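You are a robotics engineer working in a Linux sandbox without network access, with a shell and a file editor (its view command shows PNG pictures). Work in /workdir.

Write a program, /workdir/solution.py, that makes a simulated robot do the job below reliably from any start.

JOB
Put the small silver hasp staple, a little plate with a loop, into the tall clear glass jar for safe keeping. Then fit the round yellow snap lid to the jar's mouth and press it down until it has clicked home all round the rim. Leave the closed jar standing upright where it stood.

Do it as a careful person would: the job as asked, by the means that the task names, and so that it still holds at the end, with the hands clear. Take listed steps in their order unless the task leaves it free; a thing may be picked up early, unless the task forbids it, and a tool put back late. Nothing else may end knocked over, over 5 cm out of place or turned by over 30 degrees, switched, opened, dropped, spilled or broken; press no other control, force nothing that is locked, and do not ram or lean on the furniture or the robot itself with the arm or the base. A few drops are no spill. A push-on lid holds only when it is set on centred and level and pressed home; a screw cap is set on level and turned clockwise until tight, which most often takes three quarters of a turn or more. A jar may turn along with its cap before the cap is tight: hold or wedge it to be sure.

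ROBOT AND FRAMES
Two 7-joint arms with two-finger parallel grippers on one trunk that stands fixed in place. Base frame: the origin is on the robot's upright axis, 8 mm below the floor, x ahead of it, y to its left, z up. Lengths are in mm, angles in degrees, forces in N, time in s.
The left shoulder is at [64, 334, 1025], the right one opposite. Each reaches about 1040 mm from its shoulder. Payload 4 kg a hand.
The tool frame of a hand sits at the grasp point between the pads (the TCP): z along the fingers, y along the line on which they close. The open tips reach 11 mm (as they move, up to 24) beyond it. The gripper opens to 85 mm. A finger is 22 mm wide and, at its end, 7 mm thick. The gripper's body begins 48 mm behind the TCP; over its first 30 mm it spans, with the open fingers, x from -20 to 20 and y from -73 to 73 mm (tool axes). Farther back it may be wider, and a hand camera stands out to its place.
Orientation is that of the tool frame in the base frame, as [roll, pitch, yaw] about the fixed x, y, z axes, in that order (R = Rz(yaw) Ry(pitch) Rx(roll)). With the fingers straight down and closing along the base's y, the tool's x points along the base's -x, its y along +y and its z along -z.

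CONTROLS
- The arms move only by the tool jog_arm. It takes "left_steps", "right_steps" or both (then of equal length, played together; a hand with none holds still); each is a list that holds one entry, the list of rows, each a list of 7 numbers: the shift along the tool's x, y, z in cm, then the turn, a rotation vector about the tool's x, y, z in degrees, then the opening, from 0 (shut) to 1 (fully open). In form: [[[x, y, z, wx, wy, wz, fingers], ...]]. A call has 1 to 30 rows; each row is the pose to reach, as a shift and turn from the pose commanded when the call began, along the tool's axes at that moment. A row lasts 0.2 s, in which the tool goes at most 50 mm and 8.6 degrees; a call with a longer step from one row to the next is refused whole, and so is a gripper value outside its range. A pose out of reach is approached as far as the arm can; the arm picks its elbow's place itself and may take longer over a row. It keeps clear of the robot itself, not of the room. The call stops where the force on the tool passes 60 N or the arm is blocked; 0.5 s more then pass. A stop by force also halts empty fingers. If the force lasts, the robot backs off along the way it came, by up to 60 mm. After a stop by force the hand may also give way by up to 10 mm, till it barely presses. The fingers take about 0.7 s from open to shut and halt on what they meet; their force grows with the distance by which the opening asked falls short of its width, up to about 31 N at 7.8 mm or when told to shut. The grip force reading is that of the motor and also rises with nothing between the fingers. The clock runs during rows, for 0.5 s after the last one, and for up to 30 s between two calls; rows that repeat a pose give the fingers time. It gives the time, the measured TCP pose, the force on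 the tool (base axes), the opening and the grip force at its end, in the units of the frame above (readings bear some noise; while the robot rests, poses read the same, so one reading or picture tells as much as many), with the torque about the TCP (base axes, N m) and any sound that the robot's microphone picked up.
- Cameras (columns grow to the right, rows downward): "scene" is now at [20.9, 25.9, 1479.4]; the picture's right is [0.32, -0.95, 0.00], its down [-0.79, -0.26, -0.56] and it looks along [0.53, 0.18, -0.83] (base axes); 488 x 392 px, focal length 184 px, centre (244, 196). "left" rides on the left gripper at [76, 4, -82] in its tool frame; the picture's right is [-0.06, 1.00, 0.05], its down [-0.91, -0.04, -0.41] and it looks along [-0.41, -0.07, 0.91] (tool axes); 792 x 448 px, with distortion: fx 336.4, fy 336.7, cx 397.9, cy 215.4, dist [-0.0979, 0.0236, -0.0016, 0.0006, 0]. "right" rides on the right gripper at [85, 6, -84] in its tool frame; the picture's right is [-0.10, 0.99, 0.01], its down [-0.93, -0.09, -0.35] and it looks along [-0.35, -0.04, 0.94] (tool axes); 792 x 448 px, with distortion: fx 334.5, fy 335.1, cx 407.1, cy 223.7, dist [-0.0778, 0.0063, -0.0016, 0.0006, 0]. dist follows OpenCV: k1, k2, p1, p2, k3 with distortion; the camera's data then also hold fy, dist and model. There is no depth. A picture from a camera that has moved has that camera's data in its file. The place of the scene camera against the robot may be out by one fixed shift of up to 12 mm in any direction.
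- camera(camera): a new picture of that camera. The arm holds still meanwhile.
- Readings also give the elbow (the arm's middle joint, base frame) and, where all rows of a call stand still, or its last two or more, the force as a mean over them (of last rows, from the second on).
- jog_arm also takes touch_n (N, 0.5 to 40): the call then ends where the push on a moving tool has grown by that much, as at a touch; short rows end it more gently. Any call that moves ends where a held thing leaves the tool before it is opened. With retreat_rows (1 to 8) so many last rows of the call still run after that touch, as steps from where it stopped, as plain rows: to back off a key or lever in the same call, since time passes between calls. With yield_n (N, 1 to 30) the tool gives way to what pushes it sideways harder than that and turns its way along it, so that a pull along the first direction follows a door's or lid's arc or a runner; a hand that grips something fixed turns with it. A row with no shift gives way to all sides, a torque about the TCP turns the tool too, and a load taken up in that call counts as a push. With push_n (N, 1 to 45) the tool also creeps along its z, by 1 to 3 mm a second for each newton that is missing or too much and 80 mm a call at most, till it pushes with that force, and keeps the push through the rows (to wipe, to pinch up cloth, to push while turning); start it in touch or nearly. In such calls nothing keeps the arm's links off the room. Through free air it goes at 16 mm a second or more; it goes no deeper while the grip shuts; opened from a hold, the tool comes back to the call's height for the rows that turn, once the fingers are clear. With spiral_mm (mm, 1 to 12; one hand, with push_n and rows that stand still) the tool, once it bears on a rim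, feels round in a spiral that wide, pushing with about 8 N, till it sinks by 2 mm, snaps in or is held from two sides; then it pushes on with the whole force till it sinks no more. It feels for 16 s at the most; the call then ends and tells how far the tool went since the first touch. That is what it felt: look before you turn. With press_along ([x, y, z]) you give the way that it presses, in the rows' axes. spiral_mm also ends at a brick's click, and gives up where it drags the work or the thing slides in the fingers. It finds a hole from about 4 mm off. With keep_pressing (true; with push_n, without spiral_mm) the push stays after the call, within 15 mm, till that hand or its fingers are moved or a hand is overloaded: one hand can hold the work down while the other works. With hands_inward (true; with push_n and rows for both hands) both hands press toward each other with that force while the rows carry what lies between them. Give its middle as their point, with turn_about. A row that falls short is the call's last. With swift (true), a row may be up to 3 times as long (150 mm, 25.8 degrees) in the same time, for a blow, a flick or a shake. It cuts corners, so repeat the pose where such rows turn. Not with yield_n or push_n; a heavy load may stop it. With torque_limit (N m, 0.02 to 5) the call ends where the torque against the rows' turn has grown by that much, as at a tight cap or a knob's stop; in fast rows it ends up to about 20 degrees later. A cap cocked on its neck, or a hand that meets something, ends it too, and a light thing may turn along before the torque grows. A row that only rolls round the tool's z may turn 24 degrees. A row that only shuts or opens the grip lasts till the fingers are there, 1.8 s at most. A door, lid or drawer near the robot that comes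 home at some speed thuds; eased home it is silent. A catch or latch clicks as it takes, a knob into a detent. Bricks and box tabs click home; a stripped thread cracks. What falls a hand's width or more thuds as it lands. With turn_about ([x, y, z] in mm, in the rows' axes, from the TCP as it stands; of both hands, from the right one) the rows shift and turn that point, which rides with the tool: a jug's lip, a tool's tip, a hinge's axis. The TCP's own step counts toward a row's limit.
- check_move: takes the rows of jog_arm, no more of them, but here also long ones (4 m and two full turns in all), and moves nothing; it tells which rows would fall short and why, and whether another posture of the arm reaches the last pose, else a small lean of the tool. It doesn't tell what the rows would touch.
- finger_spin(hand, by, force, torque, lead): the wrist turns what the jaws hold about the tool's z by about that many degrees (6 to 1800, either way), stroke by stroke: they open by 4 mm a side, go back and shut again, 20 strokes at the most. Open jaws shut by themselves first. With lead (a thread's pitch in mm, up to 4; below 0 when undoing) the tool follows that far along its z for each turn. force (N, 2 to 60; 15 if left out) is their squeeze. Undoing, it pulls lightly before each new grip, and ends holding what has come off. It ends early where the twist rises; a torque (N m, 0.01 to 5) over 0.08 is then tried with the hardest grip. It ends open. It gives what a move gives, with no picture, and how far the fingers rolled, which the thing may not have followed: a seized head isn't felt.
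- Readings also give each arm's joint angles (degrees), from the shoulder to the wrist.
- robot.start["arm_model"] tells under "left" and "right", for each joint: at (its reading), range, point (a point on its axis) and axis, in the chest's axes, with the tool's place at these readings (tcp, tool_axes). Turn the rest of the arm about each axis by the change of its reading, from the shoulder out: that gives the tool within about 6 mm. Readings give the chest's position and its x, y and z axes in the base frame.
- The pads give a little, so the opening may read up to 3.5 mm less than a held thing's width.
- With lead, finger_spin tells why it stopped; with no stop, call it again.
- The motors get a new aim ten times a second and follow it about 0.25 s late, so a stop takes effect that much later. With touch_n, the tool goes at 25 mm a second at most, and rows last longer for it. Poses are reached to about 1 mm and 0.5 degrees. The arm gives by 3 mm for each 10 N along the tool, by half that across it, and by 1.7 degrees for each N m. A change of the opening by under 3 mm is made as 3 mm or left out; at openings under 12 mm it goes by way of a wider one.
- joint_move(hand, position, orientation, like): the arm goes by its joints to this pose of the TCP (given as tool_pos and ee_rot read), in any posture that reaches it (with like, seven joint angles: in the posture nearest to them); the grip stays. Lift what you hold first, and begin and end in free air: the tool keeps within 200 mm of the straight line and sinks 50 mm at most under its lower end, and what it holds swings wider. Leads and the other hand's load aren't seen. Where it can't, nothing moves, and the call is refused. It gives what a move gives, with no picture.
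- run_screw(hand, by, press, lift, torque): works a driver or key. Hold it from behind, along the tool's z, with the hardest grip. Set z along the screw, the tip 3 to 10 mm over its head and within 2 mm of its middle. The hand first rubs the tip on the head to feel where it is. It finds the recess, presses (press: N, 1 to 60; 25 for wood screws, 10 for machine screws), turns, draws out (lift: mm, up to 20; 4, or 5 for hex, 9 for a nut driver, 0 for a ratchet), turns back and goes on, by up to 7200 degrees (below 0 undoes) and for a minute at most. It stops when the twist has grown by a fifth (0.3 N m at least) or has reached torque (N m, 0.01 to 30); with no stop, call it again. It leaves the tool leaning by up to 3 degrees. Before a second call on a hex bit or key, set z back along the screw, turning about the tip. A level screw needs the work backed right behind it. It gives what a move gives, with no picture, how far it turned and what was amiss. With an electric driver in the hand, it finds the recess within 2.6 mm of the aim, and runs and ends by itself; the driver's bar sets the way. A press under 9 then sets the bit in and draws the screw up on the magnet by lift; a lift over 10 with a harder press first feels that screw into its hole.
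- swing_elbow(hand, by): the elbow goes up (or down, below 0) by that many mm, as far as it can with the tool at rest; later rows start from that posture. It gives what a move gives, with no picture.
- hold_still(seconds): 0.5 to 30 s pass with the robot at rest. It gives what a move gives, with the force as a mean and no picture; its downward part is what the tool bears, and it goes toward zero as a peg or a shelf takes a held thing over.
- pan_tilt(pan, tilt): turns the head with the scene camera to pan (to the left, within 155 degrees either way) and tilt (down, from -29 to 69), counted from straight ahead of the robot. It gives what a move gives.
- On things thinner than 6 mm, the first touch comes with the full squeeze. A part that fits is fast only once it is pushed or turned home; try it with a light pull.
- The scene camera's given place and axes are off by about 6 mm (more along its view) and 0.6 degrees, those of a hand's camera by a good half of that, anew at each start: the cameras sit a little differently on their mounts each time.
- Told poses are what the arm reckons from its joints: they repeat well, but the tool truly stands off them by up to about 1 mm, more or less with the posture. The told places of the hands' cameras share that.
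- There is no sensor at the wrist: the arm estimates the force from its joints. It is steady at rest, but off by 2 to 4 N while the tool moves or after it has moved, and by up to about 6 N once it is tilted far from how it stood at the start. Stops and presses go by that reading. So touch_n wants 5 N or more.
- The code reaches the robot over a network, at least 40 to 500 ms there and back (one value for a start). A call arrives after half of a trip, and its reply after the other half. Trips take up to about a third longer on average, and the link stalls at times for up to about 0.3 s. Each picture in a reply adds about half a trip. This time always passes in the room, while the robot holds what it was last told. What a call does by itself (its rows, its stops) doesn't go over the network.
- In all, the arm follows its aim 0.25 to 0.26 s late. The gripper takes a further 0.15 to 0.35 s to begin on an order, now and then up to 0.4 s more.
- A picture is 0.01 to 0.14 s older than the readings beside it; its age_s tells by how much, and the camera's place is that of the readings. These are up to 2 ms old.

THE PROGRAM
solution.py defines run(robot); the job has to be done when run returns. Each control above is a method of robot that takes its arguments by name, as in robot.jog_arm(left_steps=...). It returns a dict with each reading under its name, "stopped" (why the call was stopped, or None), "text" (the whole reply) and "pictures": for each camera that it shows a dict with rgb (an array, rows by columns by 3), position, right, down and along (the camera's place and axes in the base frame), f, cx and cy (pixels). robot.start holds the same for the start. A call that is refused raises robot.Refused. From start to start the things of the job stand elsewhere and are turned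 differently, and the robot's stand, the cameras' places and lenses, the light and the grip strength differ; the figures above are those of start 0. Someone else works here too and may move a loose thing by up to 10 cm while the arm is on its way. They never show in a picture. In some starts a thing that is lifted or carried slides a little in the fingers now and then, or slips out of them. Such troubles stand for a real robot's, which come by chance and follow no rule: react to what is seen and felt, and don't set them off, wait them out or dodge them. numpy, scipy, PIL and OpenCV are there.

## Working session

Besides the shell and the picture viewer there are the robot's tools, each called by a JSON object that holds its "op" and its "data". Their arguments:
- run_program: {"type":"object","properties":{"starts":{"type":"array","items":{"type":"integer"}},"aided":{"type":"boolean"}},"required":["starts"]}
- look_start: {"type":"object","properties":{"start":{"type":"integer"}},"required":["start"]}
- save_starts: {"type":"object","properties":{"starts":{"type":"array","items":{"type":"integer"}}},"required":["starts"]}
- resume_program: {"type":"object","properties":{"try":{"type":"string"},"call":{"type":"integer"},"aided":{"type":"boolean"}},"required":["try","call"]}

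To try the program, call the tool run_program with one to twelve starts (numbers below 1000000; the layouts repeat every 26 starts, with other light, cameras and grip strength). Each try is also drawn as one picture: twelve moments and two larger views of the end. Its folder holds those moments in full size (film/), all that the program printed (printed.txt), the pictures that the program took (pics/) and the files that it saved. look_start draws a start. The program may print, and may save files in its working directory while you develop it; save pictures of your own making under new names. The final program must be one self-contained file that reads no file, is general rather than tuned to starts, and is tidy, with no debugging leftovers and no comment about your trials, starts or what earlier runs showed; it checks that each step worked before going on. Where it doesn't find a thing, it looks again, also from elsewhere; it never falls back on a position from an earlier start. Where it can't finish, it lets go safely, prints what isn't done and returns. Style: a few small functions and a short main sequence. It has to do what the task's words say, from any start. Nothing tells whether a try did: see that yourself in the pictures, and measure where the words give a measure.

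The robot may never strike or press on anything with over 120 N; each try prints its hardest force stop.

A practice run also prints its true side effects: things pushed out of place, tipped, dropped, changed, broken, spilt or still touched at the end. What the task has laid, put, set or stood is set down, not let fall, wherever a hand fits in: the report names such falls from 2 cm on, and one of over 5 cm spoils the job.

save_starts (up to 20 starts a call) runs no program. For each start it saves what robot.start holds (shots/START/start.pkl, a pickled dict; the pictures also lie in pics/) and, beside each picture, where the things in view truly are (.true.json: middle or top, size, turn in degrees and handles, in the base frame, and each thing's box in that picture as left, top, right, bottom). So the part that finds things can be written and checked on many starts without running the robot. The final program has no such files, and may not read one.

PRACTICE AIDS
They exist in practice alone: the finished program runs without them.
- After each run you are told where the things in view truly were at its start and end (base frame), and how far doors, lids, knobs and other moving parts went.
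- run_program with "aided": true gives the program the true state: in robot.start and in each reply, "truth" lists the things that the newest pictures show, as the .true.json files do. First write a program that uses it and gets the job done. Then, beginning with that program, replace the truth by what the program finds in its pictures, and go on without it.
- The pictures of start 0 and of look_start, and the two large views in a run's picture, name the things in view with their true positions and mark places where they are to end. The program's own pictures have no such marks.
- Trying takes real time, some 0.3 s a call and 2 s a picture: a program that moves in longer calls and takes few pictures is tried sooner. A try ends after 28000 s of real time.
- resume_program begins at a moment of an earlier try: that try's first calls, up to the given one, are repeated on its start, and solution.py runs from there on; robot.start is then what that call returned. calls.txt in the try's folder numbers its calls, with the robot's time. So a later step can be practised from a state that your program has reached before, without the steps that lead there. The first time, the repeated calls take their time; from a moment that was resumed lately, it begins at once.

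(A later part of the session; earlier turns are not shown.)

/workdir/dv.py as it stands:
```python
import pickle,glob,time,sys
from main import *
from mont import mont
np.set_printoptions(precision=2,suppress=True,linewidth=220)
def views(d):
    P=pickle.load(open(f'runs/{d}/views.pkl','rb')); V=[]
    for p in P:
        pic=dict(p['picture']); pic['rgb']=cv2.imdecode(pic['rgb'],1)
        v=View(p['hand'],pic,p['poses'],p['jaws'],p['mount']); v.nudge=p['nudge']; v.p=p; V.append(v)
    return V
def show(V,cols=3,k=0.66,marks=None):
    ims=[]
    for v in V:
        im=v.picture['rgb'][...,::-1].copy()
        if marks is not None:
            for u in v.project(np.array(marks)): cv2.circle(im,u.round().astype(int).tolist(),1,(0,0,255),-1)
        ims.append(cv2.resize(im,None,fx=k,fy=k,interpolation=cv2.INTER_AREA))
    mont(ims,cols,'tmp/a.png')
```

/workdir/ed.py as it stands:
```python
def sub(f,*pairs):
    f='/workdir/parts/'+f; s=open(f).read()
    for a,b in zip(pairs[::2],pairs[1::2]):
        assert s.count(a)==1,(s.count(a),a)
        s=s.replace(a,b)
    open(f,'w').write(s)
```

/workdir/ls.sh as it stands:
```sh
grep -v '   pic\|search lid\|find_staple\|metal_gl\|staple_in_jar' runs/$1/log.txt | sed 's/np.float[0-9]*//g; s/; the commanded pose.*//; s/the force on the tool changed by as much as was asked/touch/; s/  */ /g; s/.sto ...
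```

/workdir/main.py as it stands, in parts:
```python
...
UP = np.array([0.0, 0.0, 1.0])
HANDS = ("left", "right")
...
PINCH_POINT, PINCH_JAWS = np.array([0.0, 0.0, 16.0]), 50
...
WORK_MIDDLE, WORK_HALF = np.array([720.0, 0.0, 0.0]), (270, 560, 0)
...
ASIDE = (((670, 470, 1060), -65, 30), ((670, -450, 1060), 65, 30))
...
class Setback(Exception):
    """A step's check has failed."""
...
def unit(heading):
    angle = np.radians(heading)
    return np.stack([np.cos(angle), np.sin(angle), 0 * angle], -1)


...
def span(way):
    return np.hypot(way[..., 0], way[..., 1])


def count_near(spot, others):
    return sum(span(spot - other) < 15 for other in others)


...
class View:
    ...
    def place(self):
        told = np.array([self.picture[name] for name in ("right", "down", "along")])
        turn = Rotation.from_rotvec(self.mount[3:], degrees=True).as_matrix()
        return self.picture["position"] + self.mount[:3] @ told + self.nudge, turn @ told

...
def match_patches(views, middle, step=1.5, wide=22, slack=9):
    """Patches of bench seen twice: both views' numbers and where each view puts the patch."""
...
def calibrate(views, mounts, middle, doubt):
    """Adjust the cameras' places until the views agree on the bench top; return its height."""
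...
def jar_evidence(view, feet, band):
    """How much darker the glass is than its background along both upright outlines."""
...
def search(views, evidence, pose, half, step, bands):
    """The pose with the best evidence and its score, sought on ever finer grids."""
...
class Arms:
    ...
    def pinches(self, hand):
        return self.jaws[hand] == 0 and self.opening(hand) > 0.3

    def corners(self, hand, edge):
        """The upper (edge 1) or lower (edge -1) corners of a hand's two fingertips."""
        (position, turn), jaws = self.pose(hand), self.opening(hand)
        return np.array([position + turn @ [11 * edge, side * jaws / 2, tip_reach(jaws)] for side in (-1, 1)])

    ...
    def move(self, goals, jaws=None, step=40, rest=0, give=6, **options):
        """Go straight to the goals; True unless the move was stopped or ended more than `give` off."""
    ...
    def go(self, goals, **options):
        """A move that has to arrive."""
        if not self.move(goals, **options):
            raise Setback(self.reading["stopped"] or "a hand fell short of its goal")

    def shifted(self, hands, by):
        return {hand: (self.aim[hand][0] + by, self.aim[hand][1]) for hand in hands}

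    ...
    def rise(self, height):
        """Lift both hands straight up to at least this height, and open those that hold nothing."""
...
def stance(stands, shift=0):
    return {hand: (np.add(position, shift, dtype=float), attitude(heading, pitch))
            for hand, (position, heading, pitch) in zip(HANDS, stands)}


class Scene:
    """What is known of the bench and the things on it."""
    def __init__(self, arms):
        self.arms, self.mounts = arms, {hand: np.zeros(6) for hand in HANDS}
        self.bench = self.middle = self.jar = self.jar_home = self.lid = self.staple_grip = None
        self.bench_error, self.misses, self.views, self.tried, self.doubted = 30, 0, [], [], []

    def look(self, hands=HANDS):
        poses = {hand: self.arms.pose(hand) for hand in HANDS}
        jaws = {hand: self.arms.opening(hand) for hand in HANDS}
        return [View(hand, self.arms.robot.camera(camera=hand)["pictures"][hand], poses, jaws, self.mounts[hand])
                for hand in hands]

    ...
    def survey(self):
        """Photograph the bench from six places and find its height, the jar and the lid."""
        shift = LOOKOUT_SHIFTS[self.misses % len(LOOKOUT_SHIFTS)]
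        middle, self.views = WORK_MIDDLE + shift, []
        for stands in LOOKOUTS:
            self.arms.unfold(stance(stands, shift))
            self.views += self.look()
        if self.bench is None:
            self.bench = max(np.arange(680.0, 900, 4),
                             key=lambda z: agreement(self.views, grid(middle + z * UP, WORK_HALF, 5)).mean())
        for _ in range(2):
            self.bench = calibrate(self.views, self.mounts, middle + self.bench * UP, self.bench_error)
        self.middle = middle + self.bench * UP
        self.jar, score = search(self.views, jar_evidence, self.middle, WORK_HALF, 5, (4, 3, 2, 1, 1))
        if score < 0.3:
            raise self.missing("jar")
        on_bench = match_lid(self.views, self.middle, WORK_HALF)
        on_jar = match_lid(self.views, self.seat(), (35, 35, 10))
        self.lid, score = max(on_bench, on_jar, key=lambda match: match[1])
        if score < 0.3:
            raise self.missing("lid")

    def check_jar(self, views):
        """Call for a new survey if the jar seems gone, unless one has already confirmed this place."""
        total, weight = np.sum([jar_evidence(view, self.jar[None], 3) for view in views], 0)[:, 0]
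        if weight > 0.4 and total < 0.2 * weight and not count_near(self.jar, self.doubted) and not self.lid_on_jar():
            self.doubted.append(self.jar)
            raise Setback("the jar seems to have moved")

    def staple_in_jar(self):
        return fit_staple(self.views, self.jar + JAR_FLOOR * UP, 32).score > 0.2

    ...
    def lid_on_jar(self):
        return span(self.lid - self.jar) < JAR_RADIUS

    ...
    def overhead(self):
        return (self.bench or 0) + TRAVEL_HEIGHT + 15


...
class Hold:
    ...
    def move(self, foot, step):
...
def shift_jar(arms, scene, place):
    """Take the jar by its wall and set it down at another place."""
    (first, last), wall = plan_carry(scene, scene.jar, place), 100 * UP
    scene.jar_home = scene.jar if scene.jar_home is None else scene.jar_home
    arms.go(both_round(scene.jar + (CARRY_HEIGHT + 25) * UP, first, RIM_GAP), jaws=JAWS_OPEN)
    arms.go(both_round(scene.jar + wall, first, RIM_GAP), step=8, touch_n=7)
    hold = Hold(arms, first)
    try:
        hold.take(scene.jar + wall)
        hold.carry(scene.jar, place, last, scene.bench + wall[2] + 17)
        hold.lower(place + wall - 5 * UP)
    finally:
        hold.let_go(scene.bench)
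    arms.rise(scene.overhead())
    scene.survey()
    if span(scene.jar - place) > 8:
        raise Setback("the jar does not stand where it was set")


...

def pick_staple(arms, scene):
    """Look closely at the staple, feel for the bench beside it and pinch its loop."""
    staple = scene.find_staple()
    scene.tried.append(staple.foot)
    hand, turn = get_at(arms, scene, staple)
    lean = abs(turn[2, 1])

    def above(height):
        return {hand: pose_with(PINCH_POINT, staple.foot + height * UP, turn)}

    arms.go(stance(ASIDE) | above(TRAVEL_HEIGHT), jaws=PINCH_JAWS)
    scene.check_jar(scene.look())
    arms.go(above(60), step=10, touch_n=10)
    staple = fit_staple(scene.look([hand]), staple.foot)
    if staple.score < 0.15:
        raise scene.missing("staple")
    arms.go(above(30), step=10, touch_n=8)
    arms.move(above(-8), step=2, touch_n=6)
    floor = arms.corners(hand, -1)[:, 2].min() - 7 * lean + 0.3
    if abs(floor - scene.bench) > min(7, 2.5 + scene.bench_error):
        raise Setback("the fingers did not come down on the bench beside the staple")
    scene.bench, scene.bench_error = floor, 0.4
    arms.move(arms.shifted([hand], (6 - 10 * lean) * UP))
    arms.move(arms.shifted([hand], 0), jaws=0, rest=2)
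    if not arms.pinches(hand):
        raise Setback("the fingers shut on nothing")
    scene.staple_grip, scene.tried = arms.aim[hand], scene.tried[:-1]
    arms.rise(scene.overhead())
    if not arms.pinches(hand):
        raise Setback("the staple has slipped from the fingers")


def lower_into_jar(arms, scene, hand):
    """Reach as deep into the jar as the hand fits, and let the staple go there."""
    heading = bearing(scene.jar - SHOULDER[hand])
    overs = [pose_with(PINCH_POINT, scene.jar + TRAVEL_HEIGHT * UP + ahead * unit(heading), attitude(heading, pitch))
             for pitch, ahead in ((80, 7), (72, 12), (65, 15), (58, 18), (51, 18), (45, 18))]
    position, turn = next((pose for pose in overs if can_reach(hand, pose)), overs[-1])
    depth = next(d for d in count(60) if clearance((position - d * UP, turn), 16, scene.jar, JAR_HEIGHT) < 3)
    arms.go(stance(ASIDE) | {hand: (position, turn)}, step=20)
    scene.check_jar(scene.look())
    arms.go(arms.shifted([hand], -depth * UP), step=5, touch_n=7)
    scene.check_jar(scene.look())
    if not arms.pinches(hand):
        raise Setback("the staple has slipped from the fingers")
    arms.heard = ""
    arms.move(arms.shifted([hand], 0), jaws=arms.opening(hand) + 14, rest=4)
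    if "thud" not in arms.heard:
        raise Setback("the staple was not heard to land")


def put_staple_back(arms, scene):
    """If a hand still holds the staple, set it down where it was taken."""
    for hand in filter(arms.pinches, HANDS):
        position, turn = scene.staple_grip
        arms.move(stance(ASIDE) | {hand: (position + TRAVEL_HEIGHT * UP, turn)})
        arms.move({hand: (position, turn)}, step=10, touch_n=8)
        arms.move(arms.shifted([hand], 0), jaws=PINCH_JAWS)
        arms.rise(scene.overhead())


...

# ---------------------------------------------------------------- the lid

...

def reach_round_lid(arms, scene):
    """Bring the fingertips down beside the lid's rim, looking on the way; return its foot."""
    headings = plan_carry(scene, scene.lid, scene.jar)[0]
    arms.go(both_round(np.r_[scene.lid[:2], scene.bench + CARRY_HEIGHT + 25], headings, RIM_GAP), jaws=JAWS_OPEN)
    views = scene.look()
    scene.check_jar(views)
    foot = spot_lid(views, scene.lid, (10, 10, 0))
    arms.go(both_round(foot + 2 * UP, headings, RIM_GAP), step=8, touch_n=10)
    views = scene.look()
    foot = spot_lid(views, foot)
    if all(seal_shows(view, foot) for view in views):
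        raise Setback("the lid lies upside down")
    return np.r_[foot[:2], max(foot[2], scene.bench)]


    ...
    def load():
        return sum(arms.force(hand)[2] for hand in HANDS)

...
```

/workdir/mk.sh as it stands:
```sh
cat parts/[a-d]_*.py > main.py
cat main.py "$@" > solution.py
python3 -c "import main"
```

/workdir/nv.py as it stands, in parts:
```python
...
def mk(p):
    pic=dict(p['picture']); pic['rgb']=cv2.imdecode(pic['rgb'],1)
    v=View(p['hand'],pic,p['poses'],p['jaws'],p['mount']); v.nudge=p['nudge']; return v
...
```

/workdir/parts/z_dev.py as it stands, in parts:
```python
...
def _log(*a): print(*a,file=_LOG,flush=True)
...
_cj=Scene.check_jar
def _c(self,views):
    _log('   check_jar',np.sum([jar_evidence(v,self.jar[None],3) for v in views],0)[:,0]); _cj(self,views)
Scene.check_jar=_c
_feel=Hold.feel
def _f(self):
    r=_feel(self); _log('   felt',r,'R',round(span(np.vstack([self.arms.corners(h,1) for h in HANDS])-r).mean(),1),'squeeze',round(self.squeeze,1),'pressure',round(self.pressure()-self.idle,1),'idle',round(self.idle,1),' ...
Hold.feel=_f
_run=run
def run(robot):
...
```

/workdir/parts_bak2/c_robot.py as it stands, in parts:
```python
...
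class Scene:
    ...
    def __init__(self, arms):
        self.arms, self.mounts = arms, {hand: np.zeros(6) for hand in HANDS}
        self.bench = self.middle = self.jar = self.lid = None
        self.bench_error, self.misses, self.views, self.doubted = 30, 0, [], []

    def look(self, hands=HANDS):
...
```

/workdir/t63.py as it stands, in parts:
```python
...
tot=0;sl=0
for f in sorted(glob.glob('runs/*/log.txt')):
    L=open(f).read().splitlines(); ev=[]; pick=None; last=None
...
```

```bash
cd /workdir && cat nv.py | head -20; cat > t64.py <<'E'
from nv import *
import glob,re
E=[]
for f in sorted(glob.glob('runs/*/log.txt')):
    c=re.findall(r'calibrate survey\S* (\S+)',open(f).read())
    if len(c)>=4 and 'resume' not in f: E.append(float(c[1])-float(c[-1]))
print(np.sort(E).round(1))
P=pickle.load(open('runs/061_start326/views.pkl','rb'))
import main
for z0,doubt in ((772,30),(784,30),(784.5,0.4)):
    mounts={h:np.zeros(6) for h in HANDS}; V=[mk(p) for p in P[:6]]
    for v,p in zip(V,P): v.mount=mounts[p['hand']]; v.nudge=np.zeros(3)
    z=z0
    for _ in range(2): z=calibrate(V,mounts,WORK_MIDDLE+z*UP,doubt)
    M=list(match_patches(V,WORK_MIDDLE+z*UP))
    print(z,mounts,len(M),np.median([span(m[2]-m[3]) for m in M]),search(V,jar_evidence,np.array([748,-51,z]),(20,20,0),5,(4,3,2,1,1)))
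E
python3 t64.py
```

```text
from dv import *
D=pickle.load(open('tmp/near.pkl','rb'))
def mk(p):
    pic=dict(p['picture']); pic['rgb']=cv2.imdecode(pic['rgb'],1)
    v=View(p['hand'],pic,p['poses'],p['jaws'],p['mount']); v.nudge=p['nudge']; return v
def crop(v,p,h=45,txt=''):
    u=v.project(np.array(p)).round().astype(int); im=cv2.copyMakeBorder(v.picture['rgb'][...,::-1],400,400,400,400,0); u=np.clip(u,-300,[1100,740])+400
    im=cv2.resize(im[u[1]-h:u[1]+h,u[0]-h:u[0]+h],(170,170),interpolation=cv2.INTER_CUBIC); cv2.putText(im,txt,(2,12),0,0.4,(0,255,255)); return im
if __name__=='__main__':
    E=sorted([d for d in D if d['score']<0.56],key=lambda d:(d['good']!=True,d['score']))
    E=[d for d in E if d['good']==True or d['score']>0.2]
    seen=set(); F=[]
    for d in E:
        key=(d['run'],tuple((d['aim'][:2]/30).round()))
        if key not in seen: F.append(d); seen.add(key)
    mont([crop(mk(d['P'][-1]),d['aim'],50,f"{d['run'].replace('start','')} {d['good']} {d['score']:.2f}") for d in F[:28]],7,'tmp/a.png')
[-6.7 -4.3 -4.1 -4.1 -3.7 -3.6 -3.4 -3.2 -3.  -2.9 -2.8 -2.8 -2.7 -2.5 -2.5 -2.5 -2.4 -2.4 -2.4 -2.3 -2.3 -2.2 -2.2 -2.1 -2.1 -2.1 -2.1 -2.  -1.9 -1.8 -1.7 -1.7 -1.7 -1.4 -1.3 -1.3 -1.3 -1.2 -1.2 -1.1 -1.1 -1.1 -1.1
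 -1.1 -1.1 -1.  -1.  -1.  -0.9 -0.9 -0.9 -0.9 -0.8 -0.6 -0.6 -0.5 -0.5 -0.5 -0.5 -0.5 -0.5 -0.3 -0.2 -0.2 -0.2 -0.1 -0.1 -0.   0.   0.   0.1  0.1  0.1  0.1  0.2  0.2  0.2  0.2  0.3  0.3  0.3  0.3  0.4  0.5  0.6  0.7
  0.8  1.2  1.6  1.7  2.   2.9]
771.4375776931859 {'left': array([ 4.62,  3.97,  5.92, -0.02,  0.45,  0.2 ]), 'right': array([-2.37,  4.92,  8.19,  0.16,  0.27, -0.08])} 1436 0.5642874099440192 (array([745.5 , -48.81, 771.44]), np.float32(0.8087298))
771.487705567985 {'left': array([ 4.7 ,  3.96,  5.91, -0.01,  0.46,  0.21]), 'right': array([-2.4 ,  4.92,  8.12,  0.15,  0.27, -0.06])} 1437 0.5597156813433436 (array([745.5 , -48.5 , 771.49]), np.float32(0.80973905))
782.8119855810683 {'left': array([ 3.48, -0.73, -6.92, -0.02,  0.46,  0.23]), 'right': array([-2.17,  0.7 , -4.96,  0.15,  0.27, -0.04])} 1445 0.5573884386324667 (array([746.12, -49.44, 782.81]), np.float32(0.8038426))
```

```bash
cd /workdir && cat > t65.py <<'E'
from nv import *
import glob,re
from multiprocessing import Pool
def job(f):
    P=pickle.load(open(f,'rb')); out=[]; rng=np.random.default_rng(1); n={}
    for i in range(len(P)-1):
        a,b=P[i],P[i+1]; w=a['who'].split('/')[0]
        if w in('pick_staple','lower_into_jar','reach_round_lid') and a['who']==b['who'] and a['hand']=='left' and b['hand']=='right' and np.allclose(a['poses']['left'][0],b['poses']['left'][0]) and np.allclose(a['poses']['right'][0],b['poses']['right'][0]) and a.get('jar') is not None:
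            low=min(a['poses'][h][0][2] for h in HANDS)-a['bench']<170
            if w=='reach_round_lid' and low: continue
            V=[mk(a),mk(b)]; row=[f[5:-10],w+'_low'*int(low),i]
            for jar in (a['jar'],a['jar']+rng.uniform(30,100)*unit(rng.uniform(0,360))):
                t,wt=np.sum([jar_evidence(v,jar[None],3) for v in V],0)[:,0]
                near=search(V,jar_evidence,jar,(4,4,0),2,(3,2))[1]
                p,s=search(V,jar_evidence,jar,(110,110,0),5,(3,2))
                row+= [t,wt,near,s,span(p-jar)]
            out.append(row)
    return out
if __name__=='__main__':
    cv2.setNumThreads(1)
    with Pool(2) as Q: R=sum(Q.map(job,sorted(glob.glob('runs/039*/views.pkl')+glob.glob('runs/0[456]*/views.pkl')),1),[])
    pickle.dump(R,open('tmp/cj.pkl','wb'))
E
time python3 t65.py; cat > t66.py <<'E'
import pickle,numpy as np
R=pickle.load(open('tmp/cj.pkl','rb'))
rules={'old':lambda t,w,n,s,d:(w>0.4)&(t<0.2*w),'near<.15':lambda t,w,n,s,d:(w>0.4)&(n<0.15),'near<.1':lambda t,w,n,s,d:(w>0.4)&(n<0.1),'s>n+.1':lambda t,w,n,s,d:s>n+.1,'s>n+.15':lambda t,w,n,s,d:s>n+.15,'s>n+.2':lambda t,w,n,s,d:s>n+.2}
for w in sorted({r[1] for r in R}):
    A=np.array([r[3:] for r in R if r[1]==w],float); print(w,len(A),{k:(int(f(*A[:,:5].T).sum()),int(f(*A[:,5:].T).sum())) for k,f in rules.items()})
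for r in R:
    if rules['old'](*r[3:8]) or r[6]>r[5]+.1: print(r[:3],np.round(r[3:8],2))
E
python3 t66.py
```

```text
lower_into_jar 47 {'old': (2, 42), 'near<.15': (0, 34), 'near<.1': (0, 29), 's>n+.1': (3, 47), 's>n+.15': (2, 47), 's>n+.2': (0, 47)}
lower_into_jar_low 46 {'old': (1, 37), 'near<.15': (0, 31), 'near<.1': (0, 21), 's>n+.1': (4, 46), 's>n+.15': (1, 46), 's>n+.2': (0, 46)}
pick_staple 98 {'old': (2, 96), 'near<.15': (0, 89), 'near<.1': (0, 72), 's>n+.1': (2, 98), 's>n+.15': (2, 98), 's>n+.2': (1, 98)}
reach_round_lid 62 {'old': (4, 39), 'near<.15': (2, 34), 'near<.1': (1, 25), 's>n+.1': (14, 62), 's>n+.15': (12, 62), 's>n+.2': (7, 61)}
['039_start57', 'reach_round_lid', 28] [  0.     0.     0.     0.27 115.43]
['039_start62', 'reach_round_lid', 19] [3.000e-02 4.100e-01 2.900e-01 4.800e-01 3.354e+01]
['039_start62', 'reach_round_lid', 27] [ 0.06  0.38  0.31  0.5  32.5 ]
['039_start64', 'reach_round_lid', 34] [ 0.44  0.84  0.58  0.75 33.54]
['040_start25', 'reach_round_lid', 16] [0.07 1.   0.6  0.46 3.54]
['040_start25', 'reach_round_lid', 26] [ 0.04  1.    0.09  0.41 22.36]
['040_start25', 'reach_round_lid', 28] [ 0.    1.    0.11  0.5  26.58]
['042_start61', 'lower_into_jar', 9] [ 0.09  0.19  0.29  0.41 22.36]
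['042_start61', 'lower_into_jar_low', 11] [ 0.08  0.19  0.25  0.45 23.05]
['042_start61', 'reach_round_lid', 25] [ 0.    0.    0.    0.38 90.86]
['042_start71', 'reach_round_lid', 47] [ 0.    0.    0.13  0.47 92.9 ]
['042_start71', 'reach_round_lid', 49] [ 0.    0.    0.25  0.42 88.6 ]
['047_start61', 'lower_into_jar_low', 11] [ 0.08  0.22  0.28  0.41 26.58]
['047_start61', 'reach_round_lid', 19] [-3.00e-02  3.00e-02  8.00e-02  4.00e-01  8.25e+01]
['049_start116', 'lower_into_jar_low', 38] [ 0.61  0.94  0.52  0.62 20.62]
['049_start116', 'reach_round_lid', 52] [ 0.54  0.81  0.63  0.75 35.79]
['050_start117', 'reach_round_lid', 34] [ 0.48  0.72  0.61  0.73 23.58]
['059_start317', 'reach_round_lid', 28] [  0.     0.     0.     0.32 110.26]
['061_start325', 'lower_into_jar', 9] [ 0.12  1.    0.51  0.67 24.62]
['061_start325', 'pick_staple', 23] [ 0.2   1.19  0.48  0.63 24.62]
['061_start325', 'pick_staple', 32] [ 0.14  1.19  0.47  0.68 24.62]
['061_start325', 'lower_into_jar', 35] [ 0.14  1.    0.51  0.67 24.62]
['061_start325', 'lower_into_jar_low', 37] [ 0.12  1.    0.51  0.66 24.62]
['061_start325', 'reach_round_lid', 51] [ 0.25  0.72  0.49  0.66 18.03]
real	0m10.522s
user	0m16.600s
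sys	0m2.058s
```

```bash
cd /workdir && cat > t66.py <<'E'
import pickle,numpy as np
R=[r for r in pickle.load(open('tmp/cj.pkl','rb')) if r[0]!='040_start25']
rules={'a':lambda t,w,n,s,d:(w>0.1)&(s>n+.2),'b':lambda t,w,n,s,d:(w>0.1)&(s>1.5*n+.1),'c':lambda t,w,n,s,d:(w>0.1)&(s>2*n),'d':lambda t,w,n,s,d:(s>2*n),'e':lambda t,w,n,s,d:(s>2*n)&(s>0.3)&(w>0.1)}
for w in sorted({r[1] for r in R}):
    A=np.array([r[3:] for r in R if r[1]==w],float); print(w,len(A),{k:(int(f(*A[:,:5].T).sum()),int(f(*A[:,5:].T).sum())) for k,f in rules.items()})
E
python3 t66.py
```

```text
lower_into_jar 47 {'a': (0, 47), 'b': (0, 47), 'c': (0, 46), 'd': (0, 46), 'e': (0, 46)}
lower_into_jar_low 46 {'a': (0, 46), 'b': (0, 46), 'c': (0, 44), 'd': (0, 44), 'e': (0, 44)}
pick_staple 98 {'a': (1, 98), 'b': (0, 98), 'c': (0, 97), 'd': (0, 97), 'e': (0, 97)}
reach_round_lid 57 {'a': (0, 49), 'b': (0, 49), 'c': (0, 47), 'd': (5, 54), 'e': (0, 47)}
```

```bash
cd /workdir && python3 - <<'E'
from ed import sub
sub('c_robot.py','''self.lid = self.staple_grip = None
        self.bench_error, self.misses, self.views, self.tried, self.doubted = 30, 0, [], [], []
''','''self.lid = None
        self.misses, self.views, self.touches, self.tried, self.doubted = 0, [], [], [], []
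''','''middle + self.bench * UP, self.bench_error)''','''middle + self.bench * UP, 0.05 if self.touches else 30)''',
'''        """Call for a new survey if the jar seems gone, unless one has already confirmed this place."""
        total, weight = np.sum([jar_evidence(view, self.jar[None], 3) for view in views], 0)[:, 0]
        if weight > 0.4 and total < 0.2 * weight and not count_near(self.jar, self.doubted) and not self.lid_on_jar():
''','''        """Call for a new survey if the jar shows better elsewhere, unless one has already confirmed this place."""
        here, about = (search(views, jar_evidence, self.jar, (half, half, 0), step, (3, 2))[1]
                       for half, step in ((4, 2), (110, 5)))
        in_sight = sum(jar_evidence(view, self.jar[None], 3)[1][0] for view in views) > 0.1
        if in_sight and about > 1.5 * here + 0.1 and not count_near(self.jar, self.doubted) and not self.lid_on_jar():
''','''    def check_jar(self, views):
''','''    def check_touch(self, height):
        """Take the lowest touch so far as the bench's height; call for a new survey if this one was unexpected."""
        self.touches.append(height)
        expected, self.bench = self.bench, min(self.touches)
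        if abs(height - expected) > 4:
            raise Setback("the fingers did not meet the bench at the expected height")

    def check_jar(self, views):
''')
sub('d_task.py','''    floor = arms.corners(hand, -1)[:, 2].min() - 7 * lean + 0.3
    if abs(floor - scene.bench) > min(7, 2.5 + scene.bench_error):
        raise Setback("the fingers did not come down on the bench beside the staple")
    scene.bench, scene.bench_error = floor, 0.4
''','''    scene.check_touch(arms.corners(hand, -1)[:, 2].min() - 7 * lean + 0.3)
''','''    scene.staple_grip, scene.tried = arms.aim[hand], scene.tried[:-1]
    arms.rise(scene.overhead())
    if not arms.pinches(hand):
        raise Setback("the staple has slipped from the fingers")
''','''    scene.tried.pop()
    return hand


def check_pinch(arms, hand):
    if not arms.pinches(hand):
        raise Setback("the staple has slipped from the fingers")
''','def pick_staple(','def pinch_staple(','''feel for the bench beside it and pinch its loop."""''','''feel for the bench beside it and pinch its loop; return the hand."""''',
'''    arms.go(stance(ASIDE) | {hand: (position, turn)}, step=20)
''','''    arms.rise(scene.overhead())
    check_pinch(arms, hand)
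    arms.go(stance(ASIDE) | {hand: (position, turn)}, step=20)
''','''    scene.check_jar(scene.look())
    if not arms.pinches(hand):
        raise Setback("the staple has slipped from the fingers")
''','''    scene.check_jar(scene.look())
    check_pinch(arms, hand)
''','tries=8','tries=12')
s=open('parts/d_task.py').read()
a=s.index('def put_staple_back'); b=s.index('# ---------------------------------------------------------------- the lid')
s=s[:a]+'''def put_staple_back(arms, scene, hand, position, turn):
    arms.rise(scene.overhead())
    arms.move({hand: (np.r_[position[:2], scene.overhead()], turn)}, step=20)
    arms.move({hand: (position, turn)}, step=10, touch_n=8)
    arms.move(arms.shifted([hand], 0), jaws=PINCH_JAWS)


def stow_staple(arms, scene):
    if scene.staple_in_jar():
        return
    hand = pinch_staple(arms, scene)
    taken_at = arms.aim[hand]
    try:
        lower_into_jar(arms, scene, hand)
    finally:
        if arms.pinches(hand):
            put_staple_back(arms, scene, hand, *taken_at)


'''+s[b:]
s=s.replace('''    put_staple_back(arms, scene)
''','')
open('parts/d_task.py','w').write(s)
sub('z_dev.py',"""    _log('   check_jar',np.sum([jar_evidence(v,self.jar[None],3) for v in views],0)[:,0]); _cj(self,views)
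Scene.check_jar=_c
""","""    _cj(self,views)
Scene.check_jar=_c
_ct=Scene.check_touch
def _t(self,h):
    _log('   touch',round(h,1),'bench',round(self.bench,1)); _ct(self,h)
Scene.check_touch=_t
""")
E
cat > e15.py <<'E'
_k=[0]
def _c2(self,views):
    _k[0]+=1
    if _k[0]==3: raise Setback('test of putting back')
    _cj(self,views)
Scene.check_jar=_c2
E
sh mk.sh parts/z_dev.py e15.py; awk 'length>120' main.py; grep -n 'bench_error\|pick_staple\|staple_grip' main.py
```

```text
(no output)
```

{"op": "run_program", "data": {"starts": [326,325], "aided": true}}

```text
start 326: the program ran to its end; ended at 724 s after 211 calls; force stops 0; side effects: none; picture: runs/062_start326/film.png
truly, at the start (base frame, mm): hasp staple middle [746.0, 101.0, 794.0], turned 71.0 degrees; glass storage jar middle [748.0, -51.0, 865.0], turned -40.0 degrees
truly, at the end (base frame, mm): hasp staple middle [760.0, -59.0, 799.0], turned 61.0 degrees; glass storage jar middle [747.0, -51.0, 865.0], turned -40.0 degrees; steel backing bar middle [877.0, 486.0, 797.0], turned -94.0 degrees; small tin middle [689.0, 714.0, 813.0], turned -94.0 degrees; sheet offcut middle [812.0, -660.0, 788.0], turned -102.0 degrees; spare bolt guide middle [950.0, -546.0, 788.0], turned 161.0 degrees; front bolt guide middle [975.0, -579.0, 831.0], slid to 41.4 (shut 29.0, open 85.0); rivet snap middle [910.0, -645.0, 798.0], turned 145.0 degrees; rivet middle [971.0, -432.0, 785.0], turned -87.0 degrees; spare bolt guide middle [978.0, -503.0, 788.0], turned 1.0 degrees; front bolt guide middle [977.0, -589.0, 816.0], slid to 29.0 (shut 29.0, open 85.0); lid middle [747.0, -51.0, 950.0], turned -85.0 degrees; spare bolt guide middle [999.0, -568.0, 820.0], turned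 -16.0 degrees; sliding bolt middle [1005.0, -624.0, 837.0], turned 165.0 degrees; ball-pein hammer middle [938.0, -479.0, 796.0], turned 35.0 degrees; sliding bolt middle [1015.0, -615.0, 815.0], turned 94.0 degrees
truly, parts that move: front bolt guide slides from 29 (shut) to 85 (open) mm: 41.4 at the start, 29 to 41.4 on the way, 29 at the end; hinge leaf turns from 0 (shut) to -180 (open) degrees: 0 at the start, 0 to 0 on the way, 0 at the end; hinge leaf turns from 0 (shut) to -180 (open) degrees: -87.4 at the start, -87.4 to -87.4 on the way, -87.4 at the end; hinge leaf turns from 0 (shut) to -180 (open) degrees: 0 at the start, 0 to 0 on the way, 0 at the end; hinge leaf turns from 0 (shut) to -180 (open) degrees: 0 at the start, 0 to 0 on the way, 0 at the end
stow_staple: the fingers did not meet the bench at the expected height
stow_staple: the staple has slipped from the fingers
stow_staple: test of putting back
stow_staple: the staple is not seen where it was sought
stow_staple: the staple has slipped from the fingers
Done: the staple is in the jar and the lid has snapped home.

start 325: the program ran to its end; ended at 485 s after 167 calls; force stops 0; side effects: none; picture: runs/062_start325/film.png
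truly, at the start (base frame, mm): hasp staple middle [872.0, 35.0, 791.0], turned -174.0 degrees; glass storage jar middle [763.0, -179.0, 862.0], turned -79.0 degrees
truly, at the end (base frame, mm): hasp staple middle [781.0, -187.0, 792.0], turned -69.0 degrees; glass storage jar middle [763.0, -179.0, 862.0], turned -77.0 degrees; lid middle [763.0, -179.0, 947.0], turned -63.0 degrees; small tin middle [779.0, 631.0, 810.0], turned -96.0 degrees; steel backing bar middle [960.0, 397.0, 794.0], turned -96.0 degrees; sheet offcut middle [859.0, -746.0, 785.0], turned -104.0 degrees
truly, parts that move: left drawer slides from 0 (shut) to 330 (open) mm: 0 at the start, 0 to 0 on the way, 0 at the end; kitchen scale tare button slides from 0 (shut) to 2 (open) mm: -0 at the start, -0 to -0 on the way, -0 at the end; hinge leaf turns from 0 (shut) to -180 (open) degrees: 0 at the start, 0 to 0 on the way, 0 at the end; hinge leaf turns from 0 (shut) to -180 (open) degrees: -87.9 at the start, -87.9 to -87.9 on the way, -87.9 at the end; hinge leaf turns from 0 (shut) to -180 (open) degrees: 0 at the start, 0 to 0 on the way, 0 at the end; hinge leaf turns from 0 (shut) to -180 (open) degrees: 0 at the start, 0 to 0 on the way, 0 at the end; hinge leaf turns from 0 (shut) to -180 (open) degrees: 0 at the start, 0 to 0 on the way, 0 at the end; hinge leaf turns from 0 (shut) to -180 (open) degrees: -58.2 at the start, -58.2 to -58.2 on the way, -58.2 at the end
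stow_staple: the staple is not seen where it was sought
stow_staple: test of putting back
Done: the staple is in the jar and the lid has snapped home.
```

```bash
cd /workdir && for r in 062_start326 062_start325; do grep 'TRUTH hasp\|  touch\|fit_staple pinch\|jar_evidence survey\|sink_lid \[\|check_lid_seated \[' runs/$r/log.txt | sed 's/np.float[0-9]*//g; s/  */ /g; s/search //; s/_evidence//; s/fit_staple pinch_staple.stow_staple//' | cut -c1-110; echo; done
```

```text
 TRUTH hasp staple [746.0, 101.0, 794.0] 0 71.0
 jar survey [745.62 -48.75 771.9 ] 0.81
  Staple(score=(0.66189873), foot=array([740.5, 105.5, 771.9]), yaw=(69.0))
 touch 779.0 bench 771.9
 jar survey [745.94 -48.75 779.01] 0.81
  Staple(score=(0.76424587), foot=array([743.5 , 104.5 , 779.01]), yaw=(72.0))
 touch 779.2 bench 779.0
 TRUTH hasp staple [746.0, 102.0, 794.0] 0 70.0
 jar survey [745.94 -49.06 779. ] 0.81
 jar survey [745.94 -49.06 778.99] 0.82
 TRUTH hasp staple [653.0, 103.0, 794.0] 0 71.0
  Staple(score=(0.0), foot=array([730.5 , 90. , 778.99]), yaw=(-54.0))
 jar survey [746.56 -48.75 778.97] 0.82
  Staple(score=(0.85611176), foot=array([651. , 105. , 778.97]), yaw=(69.0))
 touch 780.4 bench 779.0
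 TRUTH hasp staple [653.0, 101.0, 794.0] 0 70.0
 jar survey [746.56 -49.06 779.01] 0.81
  Staple(score=(0.8109719), foot=array([650. , 103.5 , 779.01]), yaw=(72.0))
 touch 780.3 bench 779.0
 TRUTH hasp staple [762.0, -58.0, 1003.0] 0 61.0
 TRUTH hasp staple [762.0, -58.0, 1004.0] 0 61.0
 TRUTH hasp staple [762.0, -59.0, 919.0] 0 61.0
 TRUTH hasp staple [760.0, -59.0, 799.0] 0 60.0
 jar survey [746.25 -48.75 779.01] 0.81
 lid match_lid/spot_lid/sink_lid [746.55 -49.32 931.6 ] 0.69
 lid match_lid/spot_lid/check_lid_seated [746.25 -49.38 931.7 ] 0.76
 lid match_lid/spot_lid/check_lid_seated [746.25 -49.06 930.76] 0.77

 TRUTH hasp staple [872.0, 35.0, 791.0] 0 -174.0
 jar survey [ 762.5 -178.44 777.74] 0.61
  Staple(score=(0.0), foot=array([858.5 , 23. , 777.74]), yaw=(-102.0))
 TRUTH hasp staple [828.0, 72.0, 791.0] 0 -172.0
 jar survey [ 762.5 -178.44 777.73] 0.59
  Staple(score=(0.8853125), foot=array([828.5 , 72. , 777.73]), yaw=(9.0))
 touch 779.5 bench 777.7
 TRUTH hasp staple [775.0, -189.0, 995.0] 3 -126.0
 TRUTH hasp staple [775.0, -189.0, 996.0] 3 -126.0
 TRUTH hasp staple [832.0, 103.0, 787.0] 126 1.0
 jar survey [ 762.5 -178.44 779.46] 0.58
  Staple(score=(0.3049798), foot=array([834.5 , 106.5 , 779.46]), yaw=(108.0))
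 touch 779.2 bench 779.5
 TRUTH hasp staple [777.0, -190.0, 992.0] 112 -37.0
 TRUTH hasp staple [777.0, -189.0, 914.0] 112 -37.0
 TRUTH hasp staple [777.0, -190.0, 914.0] 112 -37.0
 TRUTH hasp staple [781.0, -188.0, 792.0] 126 -71.0
 jar survey [ 762.19 -178.44 779.16] 0.56
 jar survey/slide_lid/fit_lid [ 762.81 -178.44 779.16] 0.68
 lid match_lid/spot_lid/sink_lid [ 763.24 -179.13 933.82] 0.74
 lid match_lid/spot_lid/check_lid_seated [ 763.12 -178.75 934.03] 0.79
 lid match_lid/spot_lid/check_lid_seated [ 763.12 -179.06 934.34] 0.82
```

```bash
cd /workdir && for r in 062_start326 062_start325; do sh ls.sh $r 200 | grep 'put_staple' | cut -c1-210; done; python3 - <<'E'
import glob,re,numpy as np
E=[]
for f in sorted(glob.glob('runs/*/log.txt')):
    s=open(f).read(); c=re.findall(r'calibrate survey\S* (\S+)',s); j=re.search(r'TRUTH glass storage jar \[\S+ \S+ ([\d.]+)',s)
    if len(c)>=4 and j and "'jaws': 0" in s: E.append(float(c[-1])-float(j[1])+82)
print(np.sort(E).round(1))
E
```

```text
176.1 put_staple_back {'step': 20} False stopped in row 14 (left hand): the held thing left the tool  l [ 822.7 80.2 1019.7] err [-0.8 0.1 0.2] hd -55 F [0.7, -1.4, 0.6] op 0.0 [ 0 62 -45 27 18 70 38]
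185.5 put_staple_back {'step': 10, 'touch_n': 8} False stopped in row 22 (left hand): touch  l [824.2 78.6 816.8] err [ 0.7 -1.5 8.1] hd -55 F [-0.5, -1.6, 1.8] op 0.0 [ -4 72 -42 47 19 43 41]
186.9 put_staple_back {'jaws': 50} True   l [823.7 80.2 816.8] err [-0.5 1.6 0. ] hd -55 F [-1.6, 0.0, 1.8] op 49.6 [ -4 72 -42 47 19 43 41]
[-4.8 -4.  -1.9 -1.4 -1.2 -1.1 -1.1 -1.  -0.8 -0.8 -0.6 -0.6 -0.6 -0.5
 -0.5 -0.5 -0.5 -0.5 -0.4 -0.3 -0.3 -0.3 -0.2 -0.2 -0.2 -0.2 -0.1 -0.1
 -0.1 -0.  -0.   0.1  0.1  0.1  0.1  0.1  0.2  0.2  0.3  0.3  0.4  0.4
  0.4  0.4  0.4  0.5  0.6  0.7  0.7  0.9  1.1  1.1  1.2  1.4  1.5]
```

```bash
cd /workdir && python3 - <<'E'
from ed import sub
sub('d_task.py','arms.move({hand: (np.r_[position[:2], scene.overhead()], turn)}, step=20)','arms.go({hand: (np.r_[position[:2], scene.overhead()], turn)}, step=20)')
E
sh mk.sh parts/z_dev.py; cp -r parts parts_bak9
```

```text
(no output)
```

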